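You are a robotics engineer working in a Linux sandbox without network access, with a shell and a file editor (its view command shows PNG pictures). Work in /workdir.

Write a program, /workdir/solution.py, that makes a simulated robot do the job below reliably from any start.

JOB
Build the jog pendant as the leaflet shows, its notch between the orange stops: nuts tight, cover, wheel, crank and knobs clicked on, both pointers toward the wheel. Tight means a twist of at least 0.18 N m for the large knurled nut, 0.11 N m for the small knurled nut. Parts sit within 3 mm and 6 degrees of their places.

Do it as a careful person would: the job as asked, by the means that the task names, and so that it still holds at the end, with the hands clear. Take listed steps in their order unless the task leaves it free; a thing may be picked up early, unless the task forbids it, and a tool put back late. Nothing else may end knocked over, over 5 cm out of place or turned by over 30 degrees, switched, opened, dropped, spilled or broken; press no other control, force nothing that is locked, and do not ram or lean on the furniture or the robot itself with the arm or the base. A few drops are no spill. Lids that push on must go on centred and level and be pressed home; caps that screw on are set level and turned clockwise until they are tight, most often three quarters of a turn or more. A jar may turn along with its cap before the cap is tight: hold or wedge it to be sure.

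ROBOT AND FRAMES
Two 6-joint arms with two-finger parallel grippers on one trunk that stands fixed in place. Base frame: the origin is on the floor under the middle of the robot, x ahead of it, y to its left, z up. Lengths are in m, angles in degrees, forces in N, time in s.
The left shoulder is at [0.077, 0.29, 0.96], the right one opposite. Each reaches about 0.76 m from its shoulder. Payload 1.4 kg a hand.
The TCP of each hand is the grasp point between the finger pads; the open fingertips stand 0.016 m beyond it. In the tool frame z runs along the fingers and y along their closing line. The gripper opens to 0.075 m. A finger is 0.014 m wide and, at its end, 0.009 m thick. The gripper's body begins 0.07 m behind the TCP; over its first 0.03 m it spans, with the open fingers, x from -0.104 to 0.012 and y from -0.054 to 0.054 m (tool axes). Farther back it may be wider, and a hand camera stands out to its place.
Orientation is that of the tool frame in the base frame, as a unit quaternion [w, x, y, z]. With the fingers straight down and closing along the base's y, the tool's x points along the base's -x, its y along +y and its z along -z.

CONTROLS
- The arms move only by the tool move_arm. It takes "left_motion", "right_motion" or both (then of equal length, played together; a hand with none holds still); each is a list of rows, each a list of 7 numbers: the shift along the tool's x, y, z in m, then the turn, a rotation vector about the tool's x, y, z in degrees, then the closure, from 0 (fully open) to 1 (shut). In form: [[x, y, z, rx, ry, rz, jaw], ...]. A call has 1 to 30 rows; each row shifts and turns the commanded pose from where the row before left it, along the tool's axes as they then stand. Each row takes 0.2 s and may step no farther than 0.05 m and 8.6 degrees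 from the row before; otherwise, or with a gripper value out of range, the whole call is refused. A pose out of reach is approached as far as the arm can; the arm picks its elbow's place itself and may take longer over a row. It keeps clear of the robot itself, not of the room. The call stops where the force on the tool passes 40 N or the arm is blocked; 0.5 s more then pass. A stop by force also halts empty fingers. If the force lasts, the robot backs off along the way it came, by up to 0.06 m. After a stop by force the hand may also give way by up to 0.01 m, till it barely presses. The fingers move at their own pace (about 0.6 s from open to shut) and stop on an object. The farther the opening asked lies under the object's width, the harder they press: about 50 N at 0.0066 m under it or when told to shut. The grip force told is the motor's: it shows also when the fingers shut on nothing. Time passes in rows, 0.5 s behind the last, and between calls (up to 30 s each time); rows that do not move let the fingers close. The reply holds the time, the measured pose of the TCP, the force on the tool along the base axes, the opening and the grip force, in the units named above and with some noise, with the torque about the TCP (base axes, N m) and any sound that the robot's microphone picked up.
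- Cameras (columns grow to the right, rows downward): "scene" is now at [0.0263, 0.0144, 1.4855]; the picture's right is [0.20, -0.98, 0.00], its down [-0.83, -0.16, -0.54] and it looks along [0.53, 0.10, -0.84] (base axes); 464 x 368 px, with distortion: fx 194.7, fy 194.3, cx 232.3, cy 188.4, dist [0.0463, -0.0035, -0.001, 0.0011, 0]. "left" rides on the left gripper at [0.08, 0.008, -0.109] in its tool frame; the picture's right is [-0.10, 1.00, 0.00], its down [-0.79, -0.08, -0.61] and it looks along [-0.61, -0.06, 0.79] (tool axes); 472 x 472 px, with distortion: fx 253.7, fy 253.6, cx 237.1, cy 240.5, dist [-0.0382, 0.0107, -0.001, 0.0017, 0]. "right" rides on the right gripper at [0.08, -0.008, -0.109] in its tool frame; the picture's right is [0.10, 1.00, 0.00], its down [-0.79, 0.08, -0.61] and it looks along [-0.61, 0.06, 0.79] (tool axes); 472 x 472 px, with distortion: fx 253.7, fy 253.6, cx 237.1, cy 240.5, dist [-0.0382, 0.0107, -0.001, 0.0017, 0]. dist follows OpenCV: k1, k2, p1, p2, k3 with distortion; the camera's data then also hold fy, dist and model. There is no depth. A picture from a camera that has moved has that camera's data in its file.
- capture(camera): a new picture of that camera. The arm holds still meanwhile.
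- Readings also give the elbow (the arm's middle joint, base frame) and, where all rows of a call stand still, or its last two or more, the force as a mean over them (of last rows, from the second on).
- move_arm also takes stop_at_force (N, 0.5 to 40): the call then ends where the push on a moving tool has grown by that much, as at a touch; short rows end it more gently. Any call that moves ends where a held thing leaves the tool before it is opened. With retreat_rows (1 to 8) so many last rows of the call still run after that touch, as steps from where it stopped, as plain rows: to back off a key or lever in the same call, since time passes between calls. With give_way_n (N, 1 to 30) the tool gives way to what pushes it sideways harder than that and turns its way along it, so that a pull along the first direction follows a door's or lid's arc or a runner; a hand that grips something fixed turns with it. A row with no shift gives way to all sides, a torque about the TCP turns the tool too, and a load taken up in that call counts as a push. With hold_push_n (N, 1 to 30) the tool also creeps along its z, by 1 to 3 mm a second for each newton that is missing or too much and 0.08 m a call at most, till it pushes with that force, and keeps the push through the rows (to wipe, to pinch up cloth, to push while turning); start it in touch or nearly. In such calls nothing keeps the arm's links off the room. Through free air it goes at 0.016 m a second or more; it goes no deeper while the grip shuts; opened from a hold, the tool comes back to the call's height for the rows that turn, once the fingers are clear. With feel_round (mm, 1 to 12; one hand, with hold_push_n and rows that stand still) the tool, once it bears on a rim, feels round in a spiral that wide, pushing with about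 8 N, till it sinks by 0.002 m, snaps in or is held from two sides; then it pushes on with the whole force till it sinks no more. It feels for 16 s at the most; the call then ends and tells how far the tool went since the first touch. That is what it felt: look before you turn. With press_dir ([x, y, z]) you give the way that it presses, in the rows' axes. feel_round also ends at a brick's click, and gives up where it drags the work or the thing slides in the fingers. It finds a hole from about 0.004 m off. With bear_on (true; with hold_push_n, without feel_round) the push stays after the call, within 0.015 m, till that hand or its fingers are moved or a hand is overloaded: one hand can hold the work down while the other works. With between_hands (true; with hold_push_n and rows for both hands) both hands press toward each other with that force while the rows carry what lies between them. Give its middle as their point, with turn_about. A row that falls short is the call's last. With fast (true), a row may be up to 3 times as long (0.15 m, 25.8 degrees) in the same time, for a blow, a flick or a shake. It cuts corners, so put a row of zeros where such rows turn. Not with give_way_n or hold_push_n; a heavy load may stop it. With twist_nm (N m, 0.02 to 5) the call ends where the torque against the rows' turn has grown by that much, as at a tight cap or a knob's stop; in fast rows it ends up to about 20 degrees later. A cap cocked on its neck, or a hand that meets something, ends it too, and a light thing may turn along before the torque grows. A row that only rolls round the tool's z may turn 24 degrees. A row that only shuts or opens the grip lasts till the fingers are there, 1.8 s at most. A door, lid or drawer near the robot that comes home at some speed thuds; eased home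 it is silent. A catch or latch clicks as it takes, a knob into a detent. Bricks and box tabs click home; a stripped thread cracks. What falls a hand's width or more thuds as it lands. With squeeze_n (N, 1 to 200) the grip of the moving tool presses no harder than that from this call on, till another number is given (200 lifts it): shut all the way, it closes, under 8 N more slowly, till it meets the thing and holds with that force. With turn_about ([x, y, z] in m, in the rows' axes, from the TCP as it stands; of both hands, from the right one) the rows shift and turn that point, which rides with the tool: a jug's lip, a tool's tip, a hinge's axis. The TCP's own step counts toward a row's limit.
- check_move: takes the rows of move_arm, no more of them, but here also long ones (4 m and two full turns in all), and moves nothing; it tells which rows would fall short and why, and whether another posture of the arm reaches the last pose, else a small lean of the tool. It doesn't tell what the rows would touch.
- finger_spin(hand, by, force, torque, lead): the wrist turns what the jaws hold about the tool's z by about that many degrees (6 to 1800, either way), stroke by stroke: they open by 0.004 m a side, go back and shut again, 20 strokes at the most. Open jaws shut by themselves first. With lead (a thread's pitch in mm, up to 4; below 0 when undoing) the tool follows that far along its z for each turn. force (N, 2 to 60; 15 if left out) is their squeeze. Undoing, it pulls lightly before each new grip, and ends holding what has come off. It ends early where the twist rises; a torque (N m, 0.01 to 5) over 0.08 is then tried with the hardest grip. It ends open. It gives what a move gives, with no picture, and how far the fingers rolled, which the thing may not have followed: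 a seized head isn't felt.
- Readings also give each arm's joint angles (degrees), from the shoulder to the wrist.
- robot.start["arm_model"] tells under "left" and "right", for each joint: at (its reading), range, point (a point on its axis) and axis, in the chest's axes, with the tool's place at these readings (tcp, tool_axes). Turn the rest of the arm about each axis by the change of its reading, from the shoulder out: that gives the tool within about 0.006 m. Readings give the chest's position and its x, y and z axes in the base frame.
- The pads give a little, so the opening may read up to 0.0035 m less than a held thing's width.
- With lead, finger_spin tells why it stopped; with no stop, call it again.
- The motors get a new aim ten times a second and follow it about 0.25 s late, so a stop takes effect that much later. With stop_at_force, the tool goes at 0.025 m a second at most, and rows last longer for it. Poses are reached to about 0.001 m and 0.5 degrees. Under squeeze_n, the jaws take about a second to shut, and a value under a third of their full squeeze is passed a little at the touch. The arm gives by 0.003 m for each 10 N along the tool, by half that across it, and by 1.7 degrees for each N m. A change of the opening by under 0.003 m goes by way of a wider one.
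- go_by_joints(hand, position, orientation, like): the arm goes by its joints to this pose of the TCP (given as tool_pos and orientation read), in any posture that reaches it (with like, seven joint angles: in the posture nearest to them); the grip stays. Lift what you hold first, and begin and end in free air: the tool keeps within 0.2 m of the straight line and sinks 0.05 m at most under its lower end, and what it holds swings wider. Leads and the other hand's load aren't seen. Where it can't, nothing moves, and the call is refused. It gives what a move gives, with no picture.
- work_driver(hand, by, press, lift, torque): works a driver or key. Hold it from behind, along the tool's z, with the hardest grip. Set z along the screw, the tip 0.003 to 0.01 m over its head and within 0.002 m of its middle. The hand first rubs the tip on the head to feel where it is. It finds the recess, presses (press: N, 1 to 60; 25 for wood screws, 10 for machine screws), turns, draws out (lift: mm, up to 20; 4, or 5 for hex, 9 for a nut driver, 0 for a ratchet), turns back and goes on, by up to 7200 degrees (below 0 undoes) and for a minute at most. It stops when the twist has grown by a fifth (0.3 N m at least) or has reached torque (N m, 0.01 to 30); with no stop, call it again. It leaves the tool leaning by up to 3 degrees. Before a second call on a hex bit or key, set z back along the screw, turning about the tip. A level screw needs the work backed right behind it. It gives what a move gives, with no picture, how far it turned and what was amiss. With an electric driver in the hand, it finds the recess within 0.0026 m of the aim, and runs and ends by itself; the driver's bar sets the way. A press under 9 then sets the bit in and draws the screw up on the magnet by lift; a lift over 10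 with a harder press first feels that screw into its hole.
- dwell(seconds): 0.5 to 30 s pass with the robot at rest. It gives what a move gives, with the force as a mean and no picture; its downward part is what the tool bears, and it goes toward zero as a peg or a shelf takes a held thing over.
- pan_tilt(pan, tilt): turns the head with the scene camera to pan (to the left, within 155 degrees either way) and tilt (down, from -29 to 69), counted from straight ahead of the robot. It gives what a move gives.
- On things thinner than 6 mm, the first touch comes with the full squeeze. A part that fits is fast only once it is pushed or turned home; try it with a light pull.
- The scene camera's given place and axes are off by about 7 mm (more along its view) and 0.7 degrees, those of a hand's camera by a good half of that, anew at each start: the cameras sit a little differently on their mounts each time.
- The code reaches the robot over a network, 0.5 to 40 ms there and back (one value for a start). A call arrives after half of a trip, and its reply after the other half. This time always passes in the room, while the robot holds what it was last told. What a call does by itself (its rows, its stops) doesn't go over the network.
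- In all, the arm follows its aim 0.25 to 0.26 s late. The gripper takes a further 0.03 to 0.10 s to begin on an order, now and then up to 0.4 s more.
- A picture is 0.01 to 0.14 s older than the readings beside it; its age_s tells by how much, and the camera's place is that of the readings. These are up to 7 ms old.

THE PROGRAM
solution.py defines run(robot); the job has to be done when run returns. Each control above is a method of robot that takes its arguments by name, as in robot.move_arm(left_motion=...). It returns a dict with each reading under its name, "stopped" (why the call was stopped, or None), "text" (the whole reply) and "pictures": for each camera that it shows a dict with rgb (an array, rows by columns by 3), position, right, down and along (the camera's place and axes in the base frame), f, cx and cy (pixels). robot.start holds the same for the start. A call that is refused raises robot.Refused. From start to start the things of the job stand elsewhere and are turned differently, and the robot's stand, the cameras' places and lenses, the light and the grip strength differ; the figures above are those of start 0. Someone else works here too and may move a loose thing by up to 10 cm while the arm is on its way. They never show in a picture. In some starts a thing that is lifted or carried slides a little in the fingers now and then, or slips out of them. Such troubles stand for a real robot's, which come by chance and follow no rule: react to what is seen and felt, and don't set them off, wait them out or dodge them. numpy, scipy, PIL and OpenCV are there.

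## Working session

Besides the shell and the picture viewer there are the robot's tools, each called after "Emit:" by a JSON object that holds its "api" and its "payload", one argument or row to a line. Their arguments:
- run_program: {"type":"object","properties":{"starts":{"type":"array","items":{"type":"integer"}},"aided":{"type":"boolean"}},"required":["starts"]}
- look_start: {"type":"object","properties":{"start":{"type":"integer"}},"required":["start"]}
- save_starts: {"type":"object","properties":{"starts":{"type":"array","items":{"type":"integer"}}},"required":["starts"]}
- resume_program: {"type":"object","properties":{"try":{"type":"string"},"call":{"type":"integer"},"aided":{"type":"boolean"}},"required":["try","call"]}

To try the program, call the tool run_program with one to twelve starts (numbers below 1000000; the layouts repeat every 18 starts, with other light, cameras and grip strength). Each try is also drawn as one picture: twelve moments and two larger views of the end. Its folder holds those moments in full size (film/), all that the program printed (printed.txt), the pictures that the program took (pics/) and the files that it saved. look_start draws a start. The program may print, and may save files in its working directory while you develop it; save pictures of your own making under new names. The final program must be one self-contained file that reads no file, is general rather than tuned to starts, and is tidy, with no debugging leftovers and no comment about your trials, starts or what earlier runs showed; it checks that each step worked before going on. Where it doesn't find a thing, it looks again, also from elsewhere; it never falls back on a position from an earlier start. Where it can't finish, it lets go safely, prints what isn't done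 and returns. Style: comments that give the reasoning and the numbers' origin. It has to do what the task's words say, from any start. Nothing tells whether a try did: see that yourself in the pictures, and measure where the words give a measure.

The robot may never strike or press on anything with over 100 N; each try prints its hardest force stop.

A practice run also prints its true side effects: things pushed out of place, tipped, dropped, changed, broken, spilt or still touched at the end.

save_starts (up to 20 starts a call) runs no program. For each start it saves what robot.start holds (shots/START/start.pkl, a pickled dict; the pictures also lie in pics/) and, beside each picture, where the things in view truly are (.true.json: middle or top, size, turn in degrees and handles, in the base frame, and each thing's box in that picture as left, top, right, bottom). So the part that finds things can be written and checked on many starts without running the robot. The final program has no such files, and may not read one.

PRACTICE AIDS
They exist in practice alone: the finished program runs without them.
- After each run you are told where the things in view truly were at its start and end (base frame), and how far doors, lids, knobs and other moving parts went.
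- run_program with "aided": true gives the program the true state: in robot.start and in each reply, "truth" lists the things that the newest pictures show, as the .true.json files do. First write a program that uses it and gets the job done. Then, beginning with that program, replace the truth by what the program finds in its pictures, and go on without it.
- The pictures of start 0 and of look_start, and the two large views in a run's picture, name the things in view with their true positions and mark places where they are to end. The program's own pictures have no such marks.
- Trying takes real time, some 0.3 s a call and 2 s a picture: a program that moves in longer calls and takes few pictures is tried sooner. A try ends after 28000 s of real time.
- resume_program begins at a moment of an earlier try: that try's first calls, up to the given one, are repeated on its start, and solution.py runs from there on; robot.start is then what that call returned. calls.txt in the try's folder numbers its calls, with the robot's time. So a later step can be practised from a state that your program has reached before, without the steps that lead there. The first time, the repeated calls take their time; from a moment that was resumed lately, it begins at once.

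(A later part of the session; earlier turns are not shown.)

```bash
cd /workdir && cat src/h_job.py
```

```text
# ---------------------------------------------------------------------------
# The job.
# ---------------------------------------------------------------------------

class Seat:
    """Where a part belongs: on which earlier part, at which place of that, and how it gets there.

    entries: heights above the seat at which it starts to go over or into something, the last the tight one.
    stiffness: the lean of the hand that counts as a slight drawback.
    clicks: whether it has to be pressed home.
    twist: for a nut, the torque (N m) that makes it tight.
    patience: the cost of going there directly above which the part is rather laid down on the way.
    """

    def __init__(self, name, kind, parent, at, entries, stiffness=15, clicks=False, twist=None, patience=4):
        self.name, self.kind, self.parent, self.at = name, kind, parent, vec(*at)
        self.entries, self.stiffness, self.clicks, self.twist, self.patience = entries, stiffness, clicks, twist, patience


SEATS = [
    Seat("shell", SHELL, "cradle", (0, 0, 14.3), [8.6]),
    Seat("board", BOARD, "shell", (BOARD_X + 0.3, 0, 7.3), [10.2]),
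    Seat("near switch", SWITCH, "board", (SWITCH_XS[0] - BOARD_X, 0, BOARD_TOP), [4.5]),
    Seat("far switch", SWITCH, "board", (SWITCH_XS[1] - BOARD_X, 0, BOARD_TOP), [4.5]),
    Seat("encoder", ENCODER, "board", (ENCODER_X - BOARD_X, 0, BOARD_TOP), [4.5]),
    Seat("gland", GLAND, "shell", (-84.8, 0, 4.8), [13], 40),
    Seat("cover", COVER, "shell", (0, 0, 18.1), [36, 17], 8, clicks=True),
    Seat("ring", RING, "encoder", (0, 0, 22.1), [24.3, 14.3]),
    Seat("near nut", SMALL_NUT, "near switch", (0, 0, 25.3), [14.5], twist=0.11),
    Seat("far nut", SMALL_NUT, "far switch", (0, 0, 25.3), [14.5], twist=0.11),
    Seat("large nut", LARGE_NUT, "encoder", (0, 0, 31.1), [14.8], twist=0.18),
    Seat("wheel", WHEEL, "encoder", (0, 0, 37), [9], 10, clicks=True),
    Seat("near knob", KNOB, "near switch", (0, 0, 31.2), [8.8], 10, clicks=True),
    Seat("far knob", KNOB, "far switch", (0, 0, 31.2), [8.8], 10, clicks=True),
    Seat("crank", CRANK, "wheel", (0, -15, 5.7), [8], 25, clicks=True, patience=20),    # it is hard to stand it up
]


class Job(Bench):
    def __init__(self, robot):
        super().__init__(robot)
        self.seated = {"cradle": self.cradle}
        self.turned = {}        # for each nut, how far the hand has turned it
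        self.tight = set()
        self.last_seen = {}     # for each kind, where one was lost sight of

    def place_of(self, seat):
        parent = self.seated[seat.parent]
        yaw = yaw_of(self.seated.get("shell", parent).T if parent.kind is not BOARD else parent.T)
        return pose(parent.T[:3, 3] + rot(Z * (yaw_of(parent.T) if parent.kind.turn == 360 else 0)) @ seat.at, yaw=yaw)

    # --- Finding a thing

    def refit(self, views, thing, prior, reach=3.0, mean=None):
        """Correct the thing's pose from the views; returns the quality of the fit."""
        fit = locate(views, thing.kind.shape, [thing.T], prior, reach, self.bodies(thing), mean=mean)
        if fit.quality > 0.25:
            thing.T, thing.quality = fit.T, fit.quality
        return fit.quality

    def nearer_arm(self, point):
        return min(self.arms, key=lambda arm: np.linalg.norm(point - arm.shoulder))

    def inspect(self, thing, arm):
        """Look at the thing closely from two sides; tells whether it is still there."""
        views = self.look_at(arm, thing.middle, 205 + thing.kind.radius / 2, (-35, 35))
        if views:
            seen = examine(views[::-1], thing.kind, thing.T, self.bodies(thing), 9)
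            dbg("inspect", thing.kind.name, seen.quality, gap(seen.T, thing.T), "tilt", tilt_of(seen.T), seen.middle, view=views[-1])
            if seen.quality > 0.29:
                thing.T, thing.quality = seen.T, seen.quality
                return True
        self.things.remove(thing)
        return False

    def search(self, kind, near):
        """Look again for a thing: round where it last was, then over the whole mat from changing places."""
        if near is not None:
            views = []
            for dx, dy in ((0, 0), (70, 60), (70, -60), (-70, 60), (-70, -60)):
                target = near * (1, 1, 0) + (dx, dy, 0)
                views += self.look_at(self.nearer_arm(target), target, 250, [dy / 3])
                if len(views) in (1, 3, 5):
                    self.take_stock(views, near[:2] - 170, near[:2] + 170)
                    if kind not in self.missing():
                        return
        for shift, turn in (((0, 0), 25), ((40, 45), -25), ((-30, -40), 0)):
            if self.loose(kind):
                return
            self.survey(shift, turn)

    def fetch(self, kind):
        """A loose thing of the kind, freshly seen."""
        for _ in range(4):
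            if not self.loose(kind) or kind in self.last_seen:
                self.search(kind, self.last_seen.pop(kind, None))
            if not self.loose(kind):
                break
            thing = min(self.loose(kind), key=lambda thing: np.linalg.norm(thing.middle))
            if self.inspect(thing, self.nearer_arm(thing.middle + Y * -40)):
                return thing
            self.search(kind, thing.middle)
            for found in self.loose(kind):
                if np.linalg.norm(found.middle - thing.middle) < 8:
                    return found
        raise Trouble(f"the {kind.name} was not found")

    # --- Taking and leaving

    def descend(self, arm, measure, height, last, about=None):
        """Come down from a height over a goal to the last height, steering by pictures.

        measure() takes a picture and tells the nudge that leads to the goal. Friction leaves the arm a little off
        its command at each stop, so each picture is heeded less than the one before; and while the hand is
        not in line at the last height, it bobs, which frees the joints.
        """
        for k in range(9):
            miss = measure() + np.r_[Z * height, 0, 0, 0]
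            aside, askew = np.linalg.norm(miss[:2]), np.linalg.norm(miss[3:])
            dbg("  descend", height, miss)
            if height <= last and k > 0 and (aside < 0.7 + 0.12 * k and askew < 1 + 0.2 * k or k == 8):
                return miss
            miss *= max(0.4, 1 / (1 + 0.7 * k))
            lower = max(last, height - 5) if height > last + 8 else last
            if height > last:
                arm.creep(miss + np.r_[Z * (lower - height), 0, 0, 0], about=about)
            else:
                arm.creep(miss + np.r_[Z * 5, 0, 0, 0], -Z * 5, about=about)
            height = lower

    def ease_off(self, arm):
        """Take the load off the hand, which would else spring when it lets go."""
        arm.creep(gap(shifted(arm.tool(), -Z * 2), arm.aimed()))

    def touch_down(self, arm):
        """Lower the hand till it no longer follows and bears down with more than the joints' friction accounts for."""
        for _ in range(6):
            before = arm.tool()[2, 3]
            arm.creep(-Z * 4)
            if before - arm.tool()[2, 3] < 1.6 and arm.push() > 3:
                return

    def pick(self, thing, errand):
        arm, kind = errand.arm, thing.kind
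        flat = tilt_of(thing.T) < 3 and thing.T[2, 3] < 3.5
        arm.jaws(errand.opening, squeeze_n=200)

        def measure(touching=False):
            # A picture tells a thing's distance to only 2 mm; the height of the mat, where known, tells it better.
            view = self.look(arm)
            floor, doubt = (lowest_tip(arm.tool()), 0.7) if touching else (0, 1.2 if view.anchored else 3)
            mean = pose(np.r_[thing.T[:2, 3], floor], yaw=yaw_of(thing.T)) if flat else None
            prior = spread(4, 4, doubt, 0.6, 0.6, 4) if flat else spread(4, 4, 2, 2, 2, 3)
            quality = self.refit([view], thing, prior, 6, mean)
            if quality < 0.25:
                quality = self.refit([view], thing, spread(8, 8, 8, 2, 2, 4), 16)
            dbg("hover", quality, thing.T[:3, 3], view=view, quiet=True)
            if quality < 0.25:
                raise Trouble(f"the {kind.name} is no longer where it was")
            return gap(thing.T @ errand.grasp, arm.tool())

        tips = lowest_tip(thing.T @ errand.grasp, errand.opening) - (thing.T[2, 3] if flat else 0)
        hover, thin = min(thing.corners[:, 2].max() - tips, 16) + 4, flat and tips < 1
        self.travel(arm, shifted(thing.T @ errand.grasp, Z * (hover + 8)))
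        miss = self.descend(arm, measure, hover + 8, hover)
        if thin:
            arm.creep(-Z * (hover + 1 - miss[2]))
            self.touch_down(arm)
        else:
            arm.creep(-Z * (hover - 3 - miss[2]))
            for _ in range(3):
                miss = measure()
                if abs(miss[2]) < 1.2:
                    break
                arm.creep(miss * (0.4, 0.4, 1, 0, 0, 0))
        miss = measure(thin)
        dbg("down", miss, "tips", lowest_tip(arm.tool()), arm.push())
        if np.linalg.norm(miss[:2]) > 4.5:
            raise Trouble(f"the fingers are not round the {kind.name}")

        arm.jaws(0)
        dbg("grip", arm.opening(), errand.width)
        if not -4.5 < arm.opening() - errand.width < 1.4:
            arm.jaws(errand.opening)
            raise Trouble(f"the fingers did not get the {kind.name} properly")
        hold = inv(arm.tool()) @ thing.T
        arm.held, arm.hold = thing, shifted(hold, -Y * apply(hold, apply(errand.grasp, Z * TIP))[1])
        self.check_hold(arm, self.look(arm), fresh=True)
        arm.creep(Z * (10 + 9 * thin))
        self.check_hold(arm, self.look(arm), fresh=True)

    def check_hold(self, arm, view, fresh=False):
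        """See how the thing sits in the fingers now; it may slide in the pads' plane."""
        thing, tool = arm.held, view.cam @ inv(arm.mount)
        prior = spread(*((1.5, 0.4, 0.7, 1.5, 1.5, 3) if fresh else (1.5, 0.3, 1.5, 0.7, 4, 0.7)), axes=tool)
        bodies, members = self.bodies(thing), [(thing.kind.shape, pose())]
        if thing.kind.radius < 40:      # a small thing's size tells its distance worse than the pick did
            sight = unit(thing.middle - view.eye)
            prior[:3, :3] += 100 * np.outer(sight, sight)
        fit = locate([view], thing.kind.shape, [thing.T], prior, 4, bodies)
        # The first sight is against the plain mat. Later ones are against clutter, and must be clearly better.
        stay = 0.0 if fresh or thing.kind.radius > 40 else fit_edges([view], members, thing.T, 1e4 * prior, bodies, 3).support
        dbg("hold", fit.support, stay, gap(inv(tool) @ fit.T, arm.hold), "open", arm.opening(), view=view)
        if fit.support > max(0.36, stay + 0.08):
            thing.T, arm.hold = fit.T, inv(tool) @ fit.T

    def release(self, arm, gap=2.5):
        thing = arm.held
        self.ease_off(arm)
        thing.T = arm.tool() @ arm.hold
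        arm.jaws(arm.opening() + 2 * gap + 2)
        arm.held = None
        return thing

    def put_down(self, errand):
        arm = errand.arm
        self.travel(arm, shifted(errand.goal, Z * 10) @ inv(arm.hold))
        self.check_hold(arm, self.look(arm))
        arm.creep(-Z * 17)
        thing = self.release(arm, 4)
        thing.T = on_mat(thing.kind, thing.T)
        arm.creep(Z * 15)

    # --- Fitting

    def follow_assembly(self, view):
        """The parts have play in the cradle; see where they are now."""
        parts = [thing for thing in self.things if thing.fixed and thing is not self.cradle]
        if parts and view.anchored:
            fit = fit_edges([view], [thing.body for thing in parts], pose(), spread(0.2, 0.2, 0.01, 0.01, 0.01, 0.1),
                            self.bodies(*parts), 3)
            for thing in parts:
                thing.T = fit.T @ thing.T

    def offset(self, arm, seat, turn):
        """Take a picture, and tell the nudge that would bring the held part to its seat."""
        view = self.look(arm)
        self.check_hold(arm, view)
        self.follow_assembly(view)
        dbg("offset", view.anchored, self.place_of(seat)[:3, 3], quiet=True)
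        return gap(self.place_of(seat) @ pose(yaw=turn), arm.held.T)

    def sight_of(self, arm):
        """The direction in which the camera sees the held part."""
        return unit(arm.held.middle - apply(arm.tool(), arm.mount[:3, 3]))

    def is_home(self, arm, seat, miss):
        """Whether the held part is in its seat. Of a small one a picture tells the direction well, the distance badly."""
        if arm.held.kind.radius > 40:
            return miss[2] > -1.5 and np.linalg.norm(miss[:2]) < 2
        sight = self.sight_of(arm)
        along = miss[:3] @ sight
        return along < max(3.2, 0.4 * seat.entries[-1]) and np.linalg.norm(miss[:3] - along * sight) < 1.9

    def press_home(self, arm, seat, measure, aim, clicks):
        """The part stands on something with 3 N. Coax it into its seat; returns whether it went."""
        miss = measure()
        dbg("standing", seat.name, miss, arm.push())
        if self.link.clicks > clicks if seat.clicks else seat.entries[-1] > 6 and self.is_home(arm, seat, miss):
            return True
        if np.linalg.norm(miss[:2] + aim[:2]) > 3.5 and -miss[2] > seat.entries[-1] - 2:
            return False
        # On a chamfer, a harder push that leans toward the seat slides it in. A part that is nearer to the
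        # camera than it seems would look just the same, so the push leans that way as well.
        pressed = np.r_[6 * unit(miss[:2] + aim[:2] + 0.6 * unit(self.sight_of(arm)[:2])), -14]
        arm.creep(pressed)
        miss = measure()
        dbg("shoved", seat.name, miss, arm.push())
        while seat.clicks and self.link.clicks <= clicks and arm.push() < 17 and pressed[2] > -40 \
                and miss[2] > 2.5 - seat.entries[-1]:
            step = np.r_[-0.5 * pressed[:2], -10]
            arm.creep(step)
            pressed, miss = pressed + step, measure()
            dbg("pressed", seat.name, miss, arm.push())
        arm.creep(-pressed, pace=5)
        miss = measure()
        dbg("eased", seat.name, miss, arm.push())
        return self.link.clicks > clicks if seat.clicks else self.is_home(arm, seat, miss)

    def insert(self, seat, errand):
        """Take the held part to its seat and put it in, lifting it and aiming anew as long as it stands on the rim."""
        arm, turn = errand.arm, yaw_of(inv(self.place_of(seat)) @ errand.goal)
        entries, height = list(seat.entries), seat.entries[0] + 12

        def measure():
            return self.offset(arm, seat, turn)

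        self.travel(arm, shifted(errand.goal, Z * height) @ inv(arm.hold))
        # What is least sure is how far the part is from the camera, so later tries aim farther and nearer.
        for farther in (0, 0, 0, 1.2, -1.2, 2.4, -2.4, 0.6, -0.6, 3.6, -3.6):
            aim = np.r_[farther * unit(self.sight_of(arm)[:2]), 0, 0, 0, 0]
            entry, floor = entries[0], entries[1] + 3 if entries[1:] else -7
            miss = self.descend(arm, lambda: measure() + aim, height, entry + 3, arm.hold)
            clicks = self.link.clicks
            arm.creep(-Z * (7 - miss[2]), pace=1)
            arm.creep(-Z * (entry - 4 - floor))
            if entries[1:]:
                miss = measure()
                dbg("passing", seat.name, miss, arm.push())
                if -miss[2] < entry - 3:
                    entries, height = entries[1:], floor
                    continue
            elif self.press_home(arm, seat, measure, aim, clicks):
                return turn
            height = entry + 8
            arm.creep(Z * (height - floor))
        raise Trouble(f"the {seat.name} does not go into its place")

    def two_views(self, arm, target):
        """A picture from where the hand is, and one from well round to the side."""
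        first = self.look(arm)
        turn = wrap(yaw_of(arm.tool() @ pose(yaw=180)) - arm.bearing(target))
        return [first] + self.look_at(arm, target, 185, [turn - 70 if turn > 0 else turn + 70], above=12)

    def measure_seated(self, views, thing, place):
        """The thing's pose as the views show it near its place, as a miss, and how well they show it."""
        self.follow_assembly(views[-1])
        thing.T = place
        quality = self.refit(views[::-1], thing, spread(2, 2, 3, 4, 4, 4), 4)
        dbg("seated", thing.kind.name, quality, gap(thing.T, place), thing.T[:3, 3], [v.anchored for v in views], view=views[-1])
        return gap(thing.T, place), quality

    def confirm(self, seat, arm, turn):
        """Let go, and see from two sides whether the part sits in its place."""
        thing = self.release(arm)
        arm.creep(Z * 15)
        views = self.two_views(arm, thing.middle)
        place = self.place_of(seat) @ pose(yaw=turn)
        miss, quality = self.measure_seated(views, thing, place)
        level = np.linalg.norm(miss[3:5]) < (12 if seat.twist else 5) and abs(miss[5]) < 5
        if not seat.clicks and not (quality > 0.25 and level and np.linalg.norm(miss[:2]) < 2 and miss[2] < 1.8):
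            raise Trouble(f"the {seat.name} does not sit in its place")
        thing.T = pose(place[:3, 3] + 0.7 * miss[:3] * (1, 1, 0), yaw=yaw_of(thing.T))
        thing.fixed, self.seated[seat.name] = True, thing

    def neighbours(self, thing):
        """The loose parts that lie on the thing, and those that lie within a finger's room of it."""
        riders, beside = [], []
        for other in self.things:
            if other is not thing and other.kind.grips and not other.fixed:
                skin = apply(other.T, other.kind.skin)
                gaps = [thing.kind.shape.distance(apply(inv(thing.T), skin - Z * drop)).min() for drop in (0, 3, 6, 10)]
                if min(gaps) < 0 and other.middle[2] > max(thing.middle[2], other.kind.middle[2]) + 1.5:
                    riders.append(other)
                elif gaps[0] < 25:
                    beside.append(other)
        return riders, beside

    def shift(self, thing, errand):
        dbg("relay", thing.kind.name, errand.arm.side, errand.cost, errand.goal[:3, 3], yaw_of(errand.goal))
        self.pick(thing, errand)
        self.put_down(errand)

    def clear_away(self, things):
        """Take one of the things to a free place; tells whether that changed anything."""
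        for thing in things:
            if not self.inspect(thing, self.nearer_arm(thing.middle)):
                return True
            errand = Planner(self, thing).aside(self.arms[0])
            if errand:
                self.shift(thing, errand)
                return True
        return False

    def mount(self, seat):
        """Fit one part. Where no grasp suits both ends of its way, it is first laid down somewhere handier."""
        for relays in range(6):
            thing = self.fetch(seat.kind)
            riders, beside = self.neighbours(thing)
            if self.clear_away(riders):
                continue
            planner, place = Planner(self, thing), self.place_of(seat)
            goals = [(0, place @ pose(yaw=yaw)) for yaw in range(0, 360, seat.kind.turn or 15)]
            errand = planner.best(goals, seat.entries[0] + 12, seat.stiffness)
            dbg("direct", errand and errand.cost)
            if errand is None or errand.cost > seat.patience + 6 * relays:
                detour = planner.aside(self.nearer_arm(place[:3, 3]))
                if detour and (errand is None or detour.cost + 2 < errand.cost):
                    self.shift(thing, detour)
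                    continue
            if errand:
                dbg("errand", seat.name, errand.arm.side, errand.cost, "yaw", yaw_of(thing.T @ errand.grasp @ pose(yaw=180)), "lean", 180 - tilt_of(errand.grasp), "open", errand.opening)
                self.pick(thing, errand)
                self.confirm(seat, errand.arm, self.insert(seat, errand))
                return
            if not self.clear_away(beside):
                break
        raise Trouble(f"no arm can take the {seat.kind.name} to its place")

    # --- The nuts

    THREAD = 3.0        # a nut slides down to this far above its end, and the pitch is 1 mm
    STROKE = 40.0       # each way; farther round, a finger would meet the neighbouring nut

    @staticmethod
    def nut_grip(foot, yaw):
        """The grip on a nut that comes down on the point foot; the lower corner of the fingertips stays just above that.

        Leaning by 15 degrees puts the wrist over the nut, so that the arm's large joints hardly move in a stroke,
        and lifts the backs of the fingers over the neighbouring shaft.
        """
        return hand_pose(foot + Z * 5.5, yaw, 15) @ pose(Z * (3 - TIP))

    def wrench(self, foot):
        """The arm, and the middle yaw of its strokes, that best turn a nut there."""
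        options = []
        for arm, middle in itertools.product(self.arms, (0, -8, 8)):
            joints = [arm.solve(self.nut_grip(foot, middle + self.STROKE * k / 2)) for k in range(-2, 3)]
            if all(q is not None for q in joints):
                options.append((abs(middle) / 8 + max(0, 55 - min(q[2] for q in joints)) / 5, arm.side, arm, middle))
        if not options:
            raise Trouble("no arm can turn the nut")
        return min(options, key=lambda option: option[:2])[2:]

    def stroke(self, arm, nut, foot, yaws, squeeze, twist):
        """Grip the nut, turn it through the yaws and let go; returns the last yaw, and whether the twist ended it."""
        width = 2 * nut.kind.radius
        arm.jaws(0, squeeze_n=squeeze)
        if abs(arm.opening() - width) > 3:
            raise Trouble(f"the fingers did not get the {nut.kind.name}")
        stopped = arm.trace([self.nut_grip(foot, yaw) for yaw in yaws[1:]], twist_nm=twist)
        yaw = yaw_of(arm.aimed() @ pose(yaw=180))
        dbg("stroke", squeeze, yaws[0] - yaw, "twist", arm.twist(), vec(*arm.read("contact_force")), arm.opening(), stopped and stopped[:60], tr(self, "nut"))
        arm.jaws(width + 8, squeeze_n=200)
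        return yaw, "torque" in str(stopped)

    def tighten(self, seat):
        """Run the nut down its thread by strokes of the wrist, and pull it tight."""
        nut, foot = self.seated[seat.name], self.place_of(seat)[:3, 3] - Z * self.THREAD
        (arm, middle), trim, stops = self.wrench(foot), np.zeros(3), 0
        yaw = middle + self.STROKE

        def measure():
            self.look(arm)
            return gap(self.nut_grip(foot, yaw), arm.tool())

        arm.jaws(2 * nut.kind.radius + 8, squeeze_n=200)
        self.travel(arm, shifted(self.nut_grip(foot, yaw), Z * 25))
        self.descend(arm, measure, 25, 15)
        arm.creep(-Z * 15)
        for _ in range(32):
            turned = self.turned.get(seat.name, 0)
            nut.T = shifted(self.place_of(seat), -Z * min(self.THREAD, turned / 400))
            # The last part is turned slowly, since the arm runs on for 0.3 s after a stop, and too much twist
            # would wrench the cover off. The pads then need 1 N of squeeze for each 0.011 N m, and some to spare.
            last = turned > 1000 or stops
            yaws = middle + (np.linspace(30, -30, 31) if last else np.linspace(self.STROKE, -self.STROKE, 11))
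            if abs(yaw - yaws[0]) > 1:
                arm.trace([self.nut_grip(foot + trim, yaw + share * (yaws[0] - yaw))
                           for share in (0.1, 0.3, 0.55, 0.78, 0.93, 1)], fast=True)
            yaw = yaws[0]
            for _ in range(3):
                miss = measure()[:3]
                dbg("  nut miss", miss, trim, arm.push())
                trim = np.clip(trim + 0.3 * miss, -4, 4)
                if np.linalg.norm(miss) < (3 if last else 4.5):
                    break
                arm.follow([self.nut_grip(foot + trim + share * miss, yaw) for share in (0.7, 0)], 2.5)
            yaw, stopped = self.stroke(arm, nut, foot + trim, yaws, 90 * seat.twist + 15 if last else 15, seat.twist + 0.03)
            self.turned[seat.name] = turned + yaws[0] - yaw
            # It is tight when a fresh grip meets the twist at once. Before its three turns that is doubted longer.
            stops = stops + 1 if stopped and yaws[0] - yaw < 25 else int(stopped)
            if stops >= (2 if turned > 1050 else 4):
                break
        else:
            raise Trouble(f"the {seat.name} does not get tight")
        arm.creep(Z * 22)
        down = shifted(self.place_of(seat), -Z * self.THREAD)
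        miss, quality = self.measure_seated(self.two_views(arm, foot), nut, down)
        nut.T = down
        if quality > 0.25 and miss[2] > 2:
            raise Trouble(f"the {seat.name} is not down")
        self.tight.add(seat.name)

    # --- A cover that has sprung off

    def reclick(self):
        """Square the cover with the shell by gripping both at once, and press it on with the shut fingers."""
        cover, clicks = self.seated["cover"], self.link.clicks
        planner = Planner(self, cover)

        def visit(grasps, width, opening):
            efforts = [(planner.effort(arm, cover.T @ grasp, width, (2,), 40), arm, cover.T @ grasp)
                       for grasp in grasps for arm in self.arms]
            efforts = [(effort[0], arm, tool) for effort, arm, tool in efforts if effort]
            if not efforts:
                raise Trouble("no arm can press the cover on again")
            arm, tool = min(efforts, key=lambda effort: effort[0])[1:]
            arm.jaws(opening, squeeze_n=200)
            self.travel(arm, shifted(tool, Z * 30))
            self.descend(arm, lambda: self.look(arm) and gap(tool, arm.tool()), 30, 22)
            arm.creep(-Z * 22)
            return arm

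        for x in (-30, 30):
            arm = visit([hand_pose((x, 0, -6), 0, lean) @ pose(-Z * TIP) for lean in (0, 15, 30)], 58, 70)
            arm.jaws(0, squeeze_n=20)
            arm.jaws(70, squeeze_n=200)
        for xs in ((10, -27), (-27, -64)):
            arm = visit([hand_pose((x, y, 14), yaw, lean) @ pose(-Z * TIP) for x in xs for y in (-22, 0, 22)
                         for yaw in (-90, -45, 0, 45, 90) for lean in (0, 15)], 0, 0)
            arm.creep(-Z * 25)
            arm.creep(Z * 35)
            if self.link.clicks > clicks:
                return
        raise Trouble("the cover does not click on again")

    # --- The whole

    def let_go(self):
        """After a mishap: set down what a hand still holds, and note what it has lost."""
        for arm in self.arms:
            thing = arm.held
            if thing and arm.grips():
                self.ease_off(arm)
                arm.creep(Z * 25)
                planner = Planner(self, thing)
                errand = planner.onward(arm, planner.free_places(self.arms[0])) or planner.onward(arm, planner.free_places(arm))
                if errand:
                    self.put_down(errand)
                    continue
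            if thing:
                thing.T, arm.held = arm.tool() @ arm.hold, None
                self.things.remove(thing)
                self.last_seen[thing.kind] = thing.middle
            arm.jaws(max(arm.span, min(arm.opening() + 8, FULL_OPENING)), squeeze_n=200)

    def attempt(self, step, *arguments):
        """Do the step, starting it afresh after each mishap."""
        for left in range(6, -1, -1):
            try:
                if left < 6:
                    self.let_go()
                return step(*arguments)
            except Trouble as trouble:
                dbg("TROUBLE", trouble)
                if not left:
                    raise
                if self.last_goal:
                    self.shunned.append((*self.last_goal, 20 if isinstance(trouble, Bump) else 2))

    def sprung(self):
        """Whether fewer parts are clicked on than have been."""
        return self.link.clicks < sum(seat.clicks for seat in SEATS if seat.name in self.seated)

    def build(self):
        if self.room is None:
            self.attempt(self.find_cradle)
            self.attempt(self.survey)
        for seat in SEATS:
            if seat.name not in self.seated:
                self.attempt(self.mount, seat)
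                checkpoint(self, seat.name + " on")
            if seat.twist and seat.name not in self.tight:
                self.attempt(self.tighten, seat)
            if self.sprung():
                self.attempt(self.reclick)
            dbg("DONE", seat.name, self.link.clicks, tr(self, "nut", "cover", "knob", "wheel", "crank"))
```

```bash
cd /workdir && cat src/e_arm.py src/f_bench.py
```

```text
# ---------------------------------------------------------------------------
# The arms.
# ---------------------------------------------------------------------------

DOWN = np.diag([-1.0, 1.0, -1.0])     # fingers straight down, closing along the base's y
FULL_OPENING = 75.0
TIP = 17.3      # the fingertips touch 1.3 mm beyond the 16 mm of their outline


class Trouble(Exception):
    """A step cannot be done the way it was tried."""


class Bump(Trouble):
    """The arm met something in what was taken for free air."""


def hand_pose(p, yaw=0.0, lean=0.0):
    """A tool pose with the fingers down, turned by yaw, their tips leaning away from the camera."""
    return pose(p, rot(Z * yaw) @ rot(-Y * lean) @ DOWN)


def finger_shape(side):
    """One finger (inner face at y = 0) in the tool's frame, with the edges of its outline."""
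    def mirrored(*points):
        return [(x, side * y, z) for x, y, z in points]
    s = Shape()
    inner = mirrored((5.4, 0.1, 16), (-5.4, 0.1, 16), (-16.95, 0, 3), (-42.3, 1.7, -25))
    outer = mirrored((5.4, 0.1, 16), (5.4, 2.85, 16), (5.7, 7.55, -11.3), (5.85, 21.5, -45))
    for chain in (inner, outer):
        for a, b in zip(chain, chain[1:]):
            s.line(a, b)
    s.solid(inner[:3] + outer[1:3] + mirrored((-5.4, 2.85, 16), (5.7, 0, -11.3), (-30, 0.5, -11.3), (-30, 7.5, -11.3)))
    s.solid(mirrored(*[(x, y, z) for z, back, thick in ((-11.3, -30, 7.55), (-70, -83, 32))
                       for x in (5.9, back) for y in (0.5, thick)]))
    return s


FINGERS = {side: finger_shape(side) for side in (-1, 1)}
PALM = Shape()
PALM.box(-104, 13, -75, 75, -140, -58, edges=False)


def fingers_at(opening):
    return [(FINGERS[side], pose(Y * side * opening / 2)) for side in FINGERS]


@functools.lru_cache(maxsize=None)
def hand_points(opening):
    """Points on the fingers, close together near the tips, and under the gripper's body and camera."""
    points = []
    # To the touch a finger is bulkier than it looks: a stack of blocks, each given by its end, back and thickness.
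    for end, back, thick in ((TIP, -7, 9), (5, -34, 11), (-11, -62, 20), (-40, -90, 30)):
        xs, ys = (np.linspace(a, b, int((b - a) / (5.5 - end / 7) + 1.5)) for a, b in ((back, 7), (0, thick)))
        for (x, y), side in itertools.product(itertools.product(xs, ys), (-1, 1)):
            rim = x in xs[[0, -1]] and y in ys[[0, -1]]
            points += [(x, side * (opening / 2 + y), end - up) for up in ((0, 4, 8) if rim else (0,))]
    points += itertools.product(np.linspace(-104, 12, 9), np.linspace(-54, 54, 7), [-70])
    points += itertools.product((-104, -60), (-65, 0, 65), (-100, -130))
    points += itertools.product((35, 60), (-35, 0, 35), [-105])
    points += itertools.product((80, 100), (-35, 0, 35), (-100, -135))
    return np.array(points, float)


WRIST = vec(-45, 0, -166)     # where the last two joints' axes meet, by the arm's model
BULK = np.vstack([hand_points(FULL_OPENING)[::3], hand_points(FULL_OPENING)[-30:],
                  [WRIST + (x, y, z) for x, y in ((60, 0), (-60, 0), (0, 60), (0, -60)) for z in (0, -75)]])


class Link:
    """The robot, with its newest readings."""

    def __init__(self, robot):
        self.robot, self.state = robot, dict(robot.start)
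        self.clicks = 0     # how many parts are clicked on, by the sounds so far

    def call(self, name, **arguments):
        try:
            reply = getattr(self.robot, name)(**arguments)
        except self.robot.Refused as refusal:
            raise Trouble(f"{name} was refused: {refusal}") from None
        self.state.update(reply)
        heard = str(reply.get("heard"))
        self.clicks += heard.count("snap") - heard.count("pop")
        return reply


def told_camera(picture):
    return pose(1000 * vec(*picture["position"]),
                Rotation.from_matrix(np.array([picture[k] for k in ("right", "down", "along")]).T).as_matrix())


class Arm:
    """One arm, commanded in true poses of the cradle's frame.

    The readings are off by several degrees, which is modelled as an offset for each joint and a shift
    of the arm's foot. Both are fitted to pictures that show the cradle.
    """

    JOINTS = [0, 1, 3, 4, 5, 6]       # the third of the seven readings is a dummy
    # The first joint and the foot also take up the error in the first guess of the cradle's pose.
    ERROR_SPREAD = vec(5, 1, 1, 4, 4, 5, 40, 40, 30)
    PLAY = vec(0.15, 0.1, 0.12, 0.3, 0.3, 0.3, 0.5, 0.5, 0.5)     # what no such model explains

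    def __init__(self, link, side):
        self.link, self.side = link, side
        model, chest = link.state["arm_model"][side], 1000 * vec(*link.state["chest position"])
        self.zero, self.range = (np.array(model[k], float)[self.JOINTS] for k in ("at", "range"))
        self.pivots = 1000 * np.array(model["point"])[self.JOINTS] + chest
        self.axes = unit(np.array(model["axis"], float)[self.JOINTS])
        self.home = pose(1000 * vec(*model["tcp"]) + chest,
                         Rotation.from_matrix(np.array(model["tool_axes"]).T).as_matrix())
        self.mount = inv(self.home) @ told_camera(link.state["pictures"][side])
        self.base = pose()            # the robot's frame in the cradle's
        self.drift = pose()           # what the newest picture adds to the model, good near where it was taken
        self.errors, self.doubt, self.sightings = np.zeros(9), np.diag(self.ERROR_SPREAD ** 2), []
        self.command = self.joints()  # the joint angles of the pose last asked for, from which rows count
        self.span = FULL_OPENING      # the opening last asked for
        self.held, self.hold = None, None     # the thing in the fingers, and its pose in the tool's frame

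    def read(self, name):
        return self.link.state[f"{self.side}_{name}"]

    def joints(self):
        return np.array(self.read("joint angles"), float)[self.JOINTS]

    def opening(self):
        return 1000 * self.read("opening")

    @property
    def shoulder(self):
        return apply(self.base, self.pivots[0] + self.errors[6:])

    def bearing(self, point):
        """The yaw of the line from the shoulder to the point."""
        return np.degrees(np.arctan2(*(point - self.shoulder)[1::-1]))

    def chain(self, q):
        """The tool's pose at these joint angles, with the joints' axes and pivots, in the robot's frame."""
        T, axes, pivots = np.eye(4), [], []
        for axis, pivot, angle in zip(self.axes, self.pivots, q - self.zero):
            axes.append(T[:3, :3] @ axis)
            pivots.append(T[:3, :3] @ pivot + T[:3, 3])
            R = rot(axis * angle)
            T = T @ pose(pivot - R @ pivot, R)
        return T @ self.home, np.array(axes), np.array(pivots)

    def model(self, q):
        """The modelled tool pose, and how each error would move what rides with it at the cradle's origin."""
        T, axes, pivots = self.chain(q + self.errors[:6])
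        foot = self.base @ pose(self.errors[6:])
        axes, pivots = axes @ foot[:3, :3].T, apply(foot, pivots)
        return foot @ T, np.block([[np.radians(cross(pivots, axes)).T, foot[:3, :3]], [axes.T, np.zeros((3, 3))]])

    def tool(self):
        return self.drift @ self.model(self.joints())[0]

    def solve(self, T, margin=3.0, leeway=0.0):
        """The joint readings that put the tool truly at T (but for leeway in its roll), or None if out of reach."""
        low, high = self.range[:, 0] + margin, self.range[:, 1] - margin
        # A nearly straight elbow sags and answers badly; one bent by 150 degrees brings the hand against the body.
        low[2], high[2] = low[2] + 17 + margin, 143 - margin
        goal, weights = inv(self.drift @ self.base @ pose(self.errors[6:])) @ T, vec(1, 1, 1, 5, 5, 5)
        out = goal[:3, 3] - 150 * goal[:3, 2] - self.pivots[0]
        q, last = vec(self.axes[0, 2] * np.degrees(np.arctan2(out[1], out[0])), 45, 70, 50, 90, 0), np.inf
        for k in range(30):
            now, axes, pivots = self.chain(q + self.errors[:6])
            miss = gap(goal, now) * weights
            size = np.linalg.norm(miss)
            if size < 0.02:
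                roll = wrap(q[5])
                q[5] = np.clip(roll, low[5], high[5])
                return q if abs(roll - q[5]) <= leeway else None
            if k > 8 and size > 0.9 * last:
                break
            J = np.vstack([np.radians(cross(axes, now[:3, 3] - pivots)).T, axes.T]) * weights[:, None]
            step, last = np.linalg.solve(J.T @ J + 0.01 * np.eye(6), J.T @ miss), size
            q = q + step * min(1.0, 45 / np.abs(step).max())
            q[:5] = np.clip(q[:5], low[:5], high[:5])
        return None

    def uncertainty(self):
        """The covariance of the pose in which the cradle will appear to the camera."""
        J = self.model(self.joints())[1]
        return J @ (self.doubt + np.diag((2 * self.PLAY) ** 2)) @ J.T

    def learn(self, cradle, information):
        """Refit the errors with one more sighting: the cradle's pose in the tool's frame."""
        self.sightings.append((self.joints(), cradle, np.linalg.inv(information / 4 + spread(*[50] * 6))))
        for _ in range(3):
            H = np.diag(1 / self.ERROR_SPREAD ** 2)
            g = -H @ self.errors
            for q, seen, covariance in self.sightings:
                T, J = self.model(q)
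                miss, W = gap(pose(), T @ seen), np.linalg.inv(covariance + J * self.PLAY ** 2 @ J.T)
                if len(self.sightings) > 4:
                    W /= 1 + miss @ W @ miss / 30
                H, g = H + J.T @ W @ J, g + J.T @ W @ miss
            self.errors = self.errors + np.linalg.solve(H, g)
        self.doubt = np.linalg.inv(H)

    def view(self):
        picture = self.link.call("capture", camera=self.side)["pictures"][self.side]
        parts = fingers_at(self.opening()) + [(PALM, pose())]
        return View(picture, self.tool() @ self.mount, [(shape, inv(self.mount) @ T) for shape, T in parts])

    def measure_mount(self):
        """Correct the camera's place on the gripper, which is told to only 4 mm, by the fingers' outlines."""
        information = spread(6, 6, 6, 0.25, 0.25, 0.25)
        for span in (FULL_OPENING, 45, 20):
            self.jaws(span)
            view, tool, fingers = self.view(), self.tool(), fingers_at(span)
            nearer = unit(view.eye - tool[:3, 3])
            starts = best_matches([view], fingers, [shifted(tool, nearer * d) for d in range(-18, 19, 3)], 14,
                                  gripper=False, axes=view.cam)
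            fit = max((fit_edges([view], fingers, T, information, reach=6, mean=tool, gripper=False) for T in starts[:4]),
                      key=lambda fit: fit.support)
            if fit.support > 0.5:
                self.mount, information = inv(fit.T) @ view.cam, information + fit.information / 4
            dbg("mount", self.side, self.mount[:3, 3], fit.support, quiet=True)
        self.jaws(FULL_OPENING)

    def row(self, step=None):
        step = pose() if step is None else step
        return [float(v) for v in (*step[:3, 3] / 1000, *rotvec(step[:3, :3]), 1 - self.span / FULL_OPENING)]

    def send(self, rows, **options):
        """Play the rows; returns why the arm stopped early, or None."""
        for k in range(0, len(rows), 30):
            reply = self.link.call("move_arm", **{f"{self.side}_motion": rows[k:k + 30]}, **options)
            if reply["stopped"]:
                self.command = self.joints()
                return reply["stopped"]
            if "out of reach" in reply["text"]:
                self.settle()
                return "out of reach"
            if "leant on" in reply["text"] and not options:
                return "it leant on something"
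        return None

    def settle(self):
        """Command the pose that is read, so that it is known again what the rows count from."""
        with contextlib.suppress(Trouble):      # if that is refused, the last command stands
            joints = self.joints()
            self.link.call("go_by_joints", hand=self.side, position=list(self.read("tool_pos")),
                           orientation=list(self.read("orientation")), like=list(self.read("joint angles")))
            self.command = joints

    def rows_between(self, start, target, pace):
        """Rows from one set of joint angles to another: straight, turning the way the joints allow, easing in and out."""
        turns = [self.chain(start + t * (target - start))[0] for t in np.linspace(0, 1, 7)]
        a, b = turns[0][:3, 3], turns[-1][:3, 3]
        turn = 6 * max(np.linalg.norm(gap(u, v)[3:]) for u, v in zip(turns, turns[1:]))
        count = int(max(np.linalg.norm(b - a) / pace, turn / min(8.0, pace / 2.5)) - 0.2) + 1
        speeds = np.ones(count) if pace < 4 else np.r_[0.3, 0.7, np.ones(count - 1), 0.6, 0.3, 0.1]
        path = []
        for t in np.r_[0, np.cumsum(speeds) / speeds.sum()]:
            T, p = self.chain(start + t * (target - start))[0], a + t * (b - a)
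            # The fingers stand 45 mm off the wrist's axis, so a turn on the spot can take the wrist out of reach.
            straight, by_joints = ((point - self.pivots[0]) * (1, 1, 0) for point in (p, T[:3, 3]))
            excess = max(0.0, np.linalg.norm(straight) - np.linalg.norm(by_joints)) * (turn > 10)
            path.append(pose(p - excess * unit(straight), T[:3, :3]))
        return [self.row(inv(u) @ v) for u, v in zip(path, path[1:])]

    def within_reach(self, goal, most=120):
        """The pose, drawn toward the middle of the arm's reach as far as needed, with its joint angles."""
        inward = (self.shoulder - goal[:3, 3]) * (1, 1, 0)
        inward = unit(inward) * np.sign(np.linalg.norm(inward) - 350)
        for pull in np.arange(0, np.sqrt(most), 0.7) ** 2:
            q = self.solve(shifted(goal, inward * pull), margin=0.5, leeway=8)
            if q is not None:
                return shifted(goal, inward * pull), q
        raise Trouble(f"the {self.side} arm cannot reach {np.round(goal[:3, 3])}")

    def aimed(self):
        """Where the tool would come to rest in free air under the present command."""
        return self.drift @ self.model(self.command)[0]

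    def follow(self, poses, pace, **options):
        """Play rows through the true poses."""
        rows = []
        for goal in poses:
            target = self.within_reach(goal, 12)[1]
            rows += self.rows_between(self.command, target, pace)
            self.command = target
        stopped = self.send(rows, **options)
        if stopped:
            raise (Trouble if "left the tool" in stopped else Bump)(f"the {self.side} arm was stopped: {stopped}")

    def trace(self, poses, **options):
        """Rows through the true poses without easing; returns why the arm stopped early, or None."""
        rows = []
        for goal in poses:
            target = self.within_reach(goal, 12)[1]
            a, b = self.chain(self.command)[0], self.chain(target)[0]
            step = gap(b, a)
            count = int(np.linalg.norm(step[3:]) / (25 if options.get("fast") else 8.55)) + 1
            path = [nudged(a, step * k / count) for k in range(count + 1)]
            rows += [self.row(inv(u) @ v) for u, v in zip(path, path[1:])]
            self.command = target
        return self.send(rows, **options)

    def move(self, goal, pace=35.0):
        """Move through free air. Friction leaves the arm a millimetre or two off; more than that is mended."""
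        for _ in range(3):
            self.follow([goal], pace)
            off = np.linalg.norm(gap(self.tool(), self.aimed())[:3])
            self.command = self.command + (0.3 if off < 6 else 1.0) * (self.joints() - self.command)
            if off < 6:
                return

    def creep(self, *steps, about=None, pace=2.5):
        """Shift (and turn) the command slowly, step by step: only then does the arm keep to within a millimetre of it."""
        poses, about = [self.aimed()], pose() if about is None else about
        for step in steps:
            poses.append(nudged(poses[-1] @ about, np.r_[step, np.zeros(6 - len(step))]) @ inv(about))
        self.follow(poses[1:], pace)

    def push(self):
        """The force with which the hand bears down, good to 1.5 N."""
        return self.read("contact_force")[2]

    def twist(self):
        """The torque with which the wrist turns clockwise; friction alone accounts for up to 0.1 N m."""
        return self.read("wrist_torque")[2]

    def grips(self):
        return self.span == 0 and self.opening() > 2

    def jaws(self, span, **options):
        self.span = float(np.clip(span, 0, FULL_OPENING))
        return self.send([self.row()], **options)


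# ---------------------------------------------------------------------------
# The bench: what lies where, and moving over it.
# ---------------------------------------------------------------------------

EXTENT = (-220, -500), (350, 500)       # the part of the bench, round the cradle, that the arms can reach


class Bench:
    def __init__(self, robot):
        self.link = Link(robot)
        self.arms = [Arm(self.link, side) for side in ("left", "right")]
        self.cradle = Thing(CRADLE, pose())
        self.cradle.fixed = True
        self.things = [self.cradle]
        self.room = None        # a map of the distance from what is known to be free of walls and the leaflet
        self.mat = None         # the points of a grid at which the mat showed
        self.edges = None       # its lowest and highest x and y
        self.last_goal = None   # the arm that moved last, and where to
        self.shunned = []       # such pairs that led to trouble, each with a cost

    def bodies(self, *but):
        return [thing.body for thing in self.things if thing not in but]

    def loose(self, kind):
        return [thing for thing in self.things if thing.kind is kind and not thing.fixed]

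    def missing(self):
        return [kind for kind in LOOSE_KINDS
                for _ in range(kind.count - sum(thing.kind is kind for thing in self.things))]

    # --- Looking

    def look(self, arm):
        """A picture, with its camera's pose tied to the cradle where enough of that shows."""
        arm.drift = pose()
        view, tool, covariance = arm.view(), arm.tool(), arm.uncertainty()
        if arm.held:
            arm.held.T = tool @ arm.hold
        fixed = [thing for thing in self.things if thing.fixed]
        bodies, doubt = self.bodies(*fixed), np.sqrt(np.trace(covariance[:3, :3]))
        if len(view.edges([thing.body for thing in fixed], bodies)[0]) > 50:
            fit = locate([view], CRADLE.shape, [pose()], np.linalg.inv(covariance), 2 * doubt + 2, bodies, mean=pose(),
                         search=10 if len(arm.sightings) < 6 else 5, riders=[thing.body for thing in fixed[1:]])
            if fit.quality > 0.44:
                view.anchored = True
                if not arm.held and all(np.abs(q - arm.joints()).max() > 8 for q, _, _ in arm.sightings):
                    arm.learn(inv(tool) @ fit.T, fit.information)
                view.cam = inv(fit.T) @ view.cam
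                arm.drift = inv(fit.T) @ tool @ inv(arm.tool())
            dbg("look", arm.side, fit=fit, off=gap(view.cam @ inv(arm.mount), tool), quiet=True)
        dbg("look ", view=view, quiet=True)
        if arm.held:
            arm.held.T = arm.tool() @ arm.hold
        return view

    def vantage(self, arm, target, distance, turn=0.0, above=18.0):
        """A pose from which the camera sees the target that many degrees above the fingers, or None."""
        sight = rot(Y * above) @ unit(Z * TIP - arm.mount[:3, 3])
        for lean, share in itertools.product((0, 10, 20, 30, 40), (1, 0.5, 0)):
            R = hand_pose(Z, arm.bearing(target) + share * turn, lean)[:3, :3]
            tool = pose(target - R @ (distance * sight + arm.mount[:3, 3]), R)
            if self.overshoot(tool) < 0 and self.misgivings(arm, tool) < 10 and \
                    self.clearance(self.hand(arm, tool)) > 15 and arm.solve(tool) is not None:
                return tool
        return None

    def look_at(self, arm, target, distance, turns, above=18.0):
        views, last = [], None
        for turn in turns:
            tool = self.vantage(arm, target, distance, turn, above)
            if tool is not None and (last is None or np.linalg.norm(gap(tool, last)) > 10):
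                self.travel(arm, tool)
                views.append(self.look(arm))
                last = tool
        return views

    def find_cradle(self):
        """Make the cradle the origin. The hands start a good 0.2 m over the bench, and the head looks at it."""
        head = told_camera(self.link.state["pictures"]["scene"])
        for arm in self.arms:
            start = arm.tool()
            aim = apply(head, Z * (start[2, 3] - 220 - head[2, 3]) / head[2, 2])
            for x, y in ((-150, 0), (-270, 0), (-200, 130), (-200, -130), (-50, 0)):
                lookouts = [hand_pose((aim[0] + x - 2 * lean, aim[1] + y, start[2, 3]), 0, lean) for lean in (0, 15, 30)]
                for lookout in [T for T in lookouts if arm.solve(T) is not None][:1]:
                    self.clear_way(arm)
                    arm.move(lookout)
                    fit = find_cradle(arm.view())
                    dbg("cradle", fit.quality, fit.T[:3, 3], tilt_of(fit.T))
                    if fit.quality > 0.4:
                        seen = inv(arm.tool()) @ fit.T
                        for each in self.arms:
                            each.base = inv(pose(fit.T[:3, 3], yaw=yaw_of(fit.T)))
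                        arm.learn(seen, fit.information)
                        return
        raise Trouble("the cradle was not found")

    def calibrate(self, arm):
        """Learn the arm's errors from views of the cradle, and return these."""
        views, outward = [], 1 if arm.side == "left" else -1
        for x, distance, turn in ((0, 330, 0), (-20, 270, 0), (20, 260, -45), (0, 250, 45), (-30, 230, 90), (50, 230, 0)):
            tool = self.vantage(arm, X * x, distance, outward * turn)
            if tool is None:
                continue
            self.travel(arm, tool)
            if not views:
                arm.measure_mount()
            if not arm.sightings:
                fit = find_cradle(arm.view())
                if fit.quality < 0.4:
                    continue
                arm.learn(inv(arm.tool()) @ fit.T, fit.information)
            views.append(self.look(arm))
        if len(arm.sightings) < 3:
            raise Trouble(f"the {arm.side} hand's camera did not get a good sight of the cradle")
        return views

    def note_mat(self, views):
        """Where the mat shows, the bench is free of walls and the leaflet; so is the floor between it and the robot."""
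        plan = Plan(views, *EXTENT)
        region, (x, y) = plan.mat_region(), np.moveaxis(plan.grid, -1, 0)
        self.mat = plan.grid[::6, ::6][region[::6, ::6]]
        self.edges = plan.grid[region].min(axis=0), plan.grid[region].max(axis=0)
        free = np.maximum.accumulate(region[::-1])[::-1]
        free |= (x < x[region].min()) & (y < self.arms[0].shoulder[1] + 90)
        self.room = cv2.distanceTransform(np.uint8(~free), cv2.DIST_L2, 5) * Plan.CELL

    def outside(self, points):
        """How far the points lie outside the free room, seen from above."""
        cells = np.clip((points[..., :2] - EXTENT[0]) / Plan.CELL, 0, np.array(self.room.shape) - 1).astype(int)
        return self.room[cells[..., 0], cells[..., 1]]

    def survey(self, shift=(0, 0), turn=0.0):
        """Look over the whole mat, each arm over its own side, and take stock."""
        views = []
        for arm, side in zip(self.arms, (1, -1)):
            if not arm.sightings or len(arm.sightings) < 3:
                views += self.calibrate(arm)
                self.note_mat(views)
            for x, y in ((150, 60), (-30, 90), (-30, 210), (150, 190), (140, 310), (-30, 320)):
                views += self.look_at(arm, vec(x + shift[0], side * y + shift[1], 0), 260, [turn - side * 15])
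                if y > 150:
                    self.note_mat(views)
        self.take_stock(views, *EXTENT)

    def take_stock(self, views, low, high):
        """Forget the things that the views show to be gone, and add the missing ones that they show."""
        for thing in [thing for thing in self.things if not thing.fixed and not any(a.held is thing for a in self.arms)]:
            bodies = self.bodies(thing)
            good = best_views(views, thing.kind, thing.T, bodies, 2, least=0.6)
            if good and locate(good, thing.kind.shape, [thing.T], PROPPED, 6, bodies).quality < 0.27:
                dbg("gone", thing.kind.name, thing.middle)
                self.things.remove(thing)
        if self.missing() and views:
            plan = Plan(views, low, high)
            # Things may overhang the mat's edge, but those on the leaflet beyond it are only drawings.
            plan.region = (self.outside(plan.grid) < 25) & (plan.grid[..., 0] > self.edges[0][0] - 30)
            found = identify(plan, self.missing(), self.things)
            self.things += found
            dbg("found", *[f"{t.kind.name[-5:]} {t.quality:.2f}" for t in found], "| missing", *[k.name for k in self.missing()])

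    # --- Keeping clear

    def hand(self, arm, tool):
        """Points on the gripper and on what it holds, were the tool there."""
        points = hand_points(round(arm.opening()))
        if arm.held:
            points = np.vstack([points, apply(arm.hold, arm.held.kind.skin)])
        return apply(tool, points)

    def clearance(self, points, *but):
        """How far the points stay from the things, up to 30 mm."""
        least, low = 30.0, points[points[:, 2] < 130]
        for thing in self.things:
            if thing not in but and not any(arm.held is thing for arm in self.arms):
                local = (low - thing.T[:3, 3]) @ thing.T[:3, :3]
                local = local[((local > thing.kind.shape.low - least) & (local < thing.kind.shape.high + least)).all(axis=1)]
                if len(local):
                    least = min(least, thing.kind.shape.distance(local).min())
        return least

    def overshoot(self, tool):
        """How far the hand and wrist would stand out of the room they are allowed."""
        if self.room is None:
            return -1.0
        points = apply(tool, BULK)
        # The leaflet leans back; but the tray of the machine to the right, which is 140 mm higher than
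        # the bench, begins within 30 mm of the mat.
        allowed = np.minimum(15 + 0.25 * points[:, 2], 60)
        right = points[:, 1] < self.edges[0][1]
        allowed[right] = np.where(points[right, 2] < 165, 20, np.where(points[right, 0] < 50, 200, 20))
        # The wall is 65 mm left of the mat, and the wrist's motors stand out by 85 mm toward it.
        wall = max(points[:, 1].max(), apply(tool, WRIST)[1] + 80) - (self.edges[1][1] + 45)
        return max((self.outside(points) - allowed).max(), wall)

    def misgivings(self, arm, tool):
        """The cost of working where, and as, this arm has met trouble before."""
        return sum(cost for other, T, cost in self.shunned if other is arm and
                   np.linalg.norm(gap(T, tool)[:2]) < 20 + cost and np.linalg.norm(gap(T, tool)[3:]) < 8 + cost / 2)

    def clear_way(self, arm):
        """Park the other arm, high up before its shoulder."""
        for other in self.arms:
            if other is not arm:
                self.park(other)

    def park(self, arm):
        other_side = 0 if arm.side == "left" else -40
        rest = arm.base @ hand_pose(arm.pivots[0] + arm.errors[6:] + (170, other_side, 30))
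        if np.linalg.norm(arm.tool()[:3, 3] - rest[:3, 3]) > 40:
            if arm.sightings:
                self.travel(arm, rest, alone=False)
            else:
                arm.move(rest)

    def raised(self, arm, tool, level, inward):
        """The pose lifted till hand and load are at that level and drawn off the bench's sides, with its joint angles."""
        sideways = np.clip(tool[1, 3], inward - 360, 360 - inward) - tool[1, 3] if inward else 0
        return arm.within_reach(shifted(tool, vec(0, sideways, max(0.0, level - self.hand(arm, tool)[:, 2].min()))))

    def travel(self, arm, goal, alone=True):
        """Up, over and down to the goal, no higher than needed: what slips out then falls least."""
        if alone:
            self.clear_way(arm)
        start, options, self.last_goal = arm.tool(), [], (arm, goal)
        limit = max(0, self.overshoot(start), self.overshoot(goal)) + 5
        for level, inward in itertools.product((20, 35, 50, 70, 90, 120, 175), (0, 110)):
            ends, q = zip(*[self.raised(arm, T, level, inward) for T in (start, goal)])
            way = [pose(ends[0][:3, 3] + t * (ends[1] - ends[0])[:3, 3], arm.model(q[0] + t * (q[1] - q[0]))[0][:3, :3])
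                   for t in np.linspace(0, 1, int(np.linalg.norm(gap(*ends)) / 12) + 2)]
            above = [self.raised(arm, T, level, 0)[0] for T in (start, goal)]
            way += [nudged(a, gap(b, a) * t) for a, b in zip(above, ends) for t in (0, 0.25, 0.5, 0.75) if inward]
            fault = max(max(12 - self.clearance(self.hand(arm, T)), self.overshoot(T) - limit) for T in way)
            options.append((fault, [above[0], *ends, above[1], goal]))
            if fault < 0:
                break
        stops = min(options, key=lambda option: option[0])[1]
        for last, T in zip([start] + stops, stops):
            if np.linalg.norm(gap(T, last)) > 1:
                arm.move(T, pace=28.0 if arm.held else 40.0)
```

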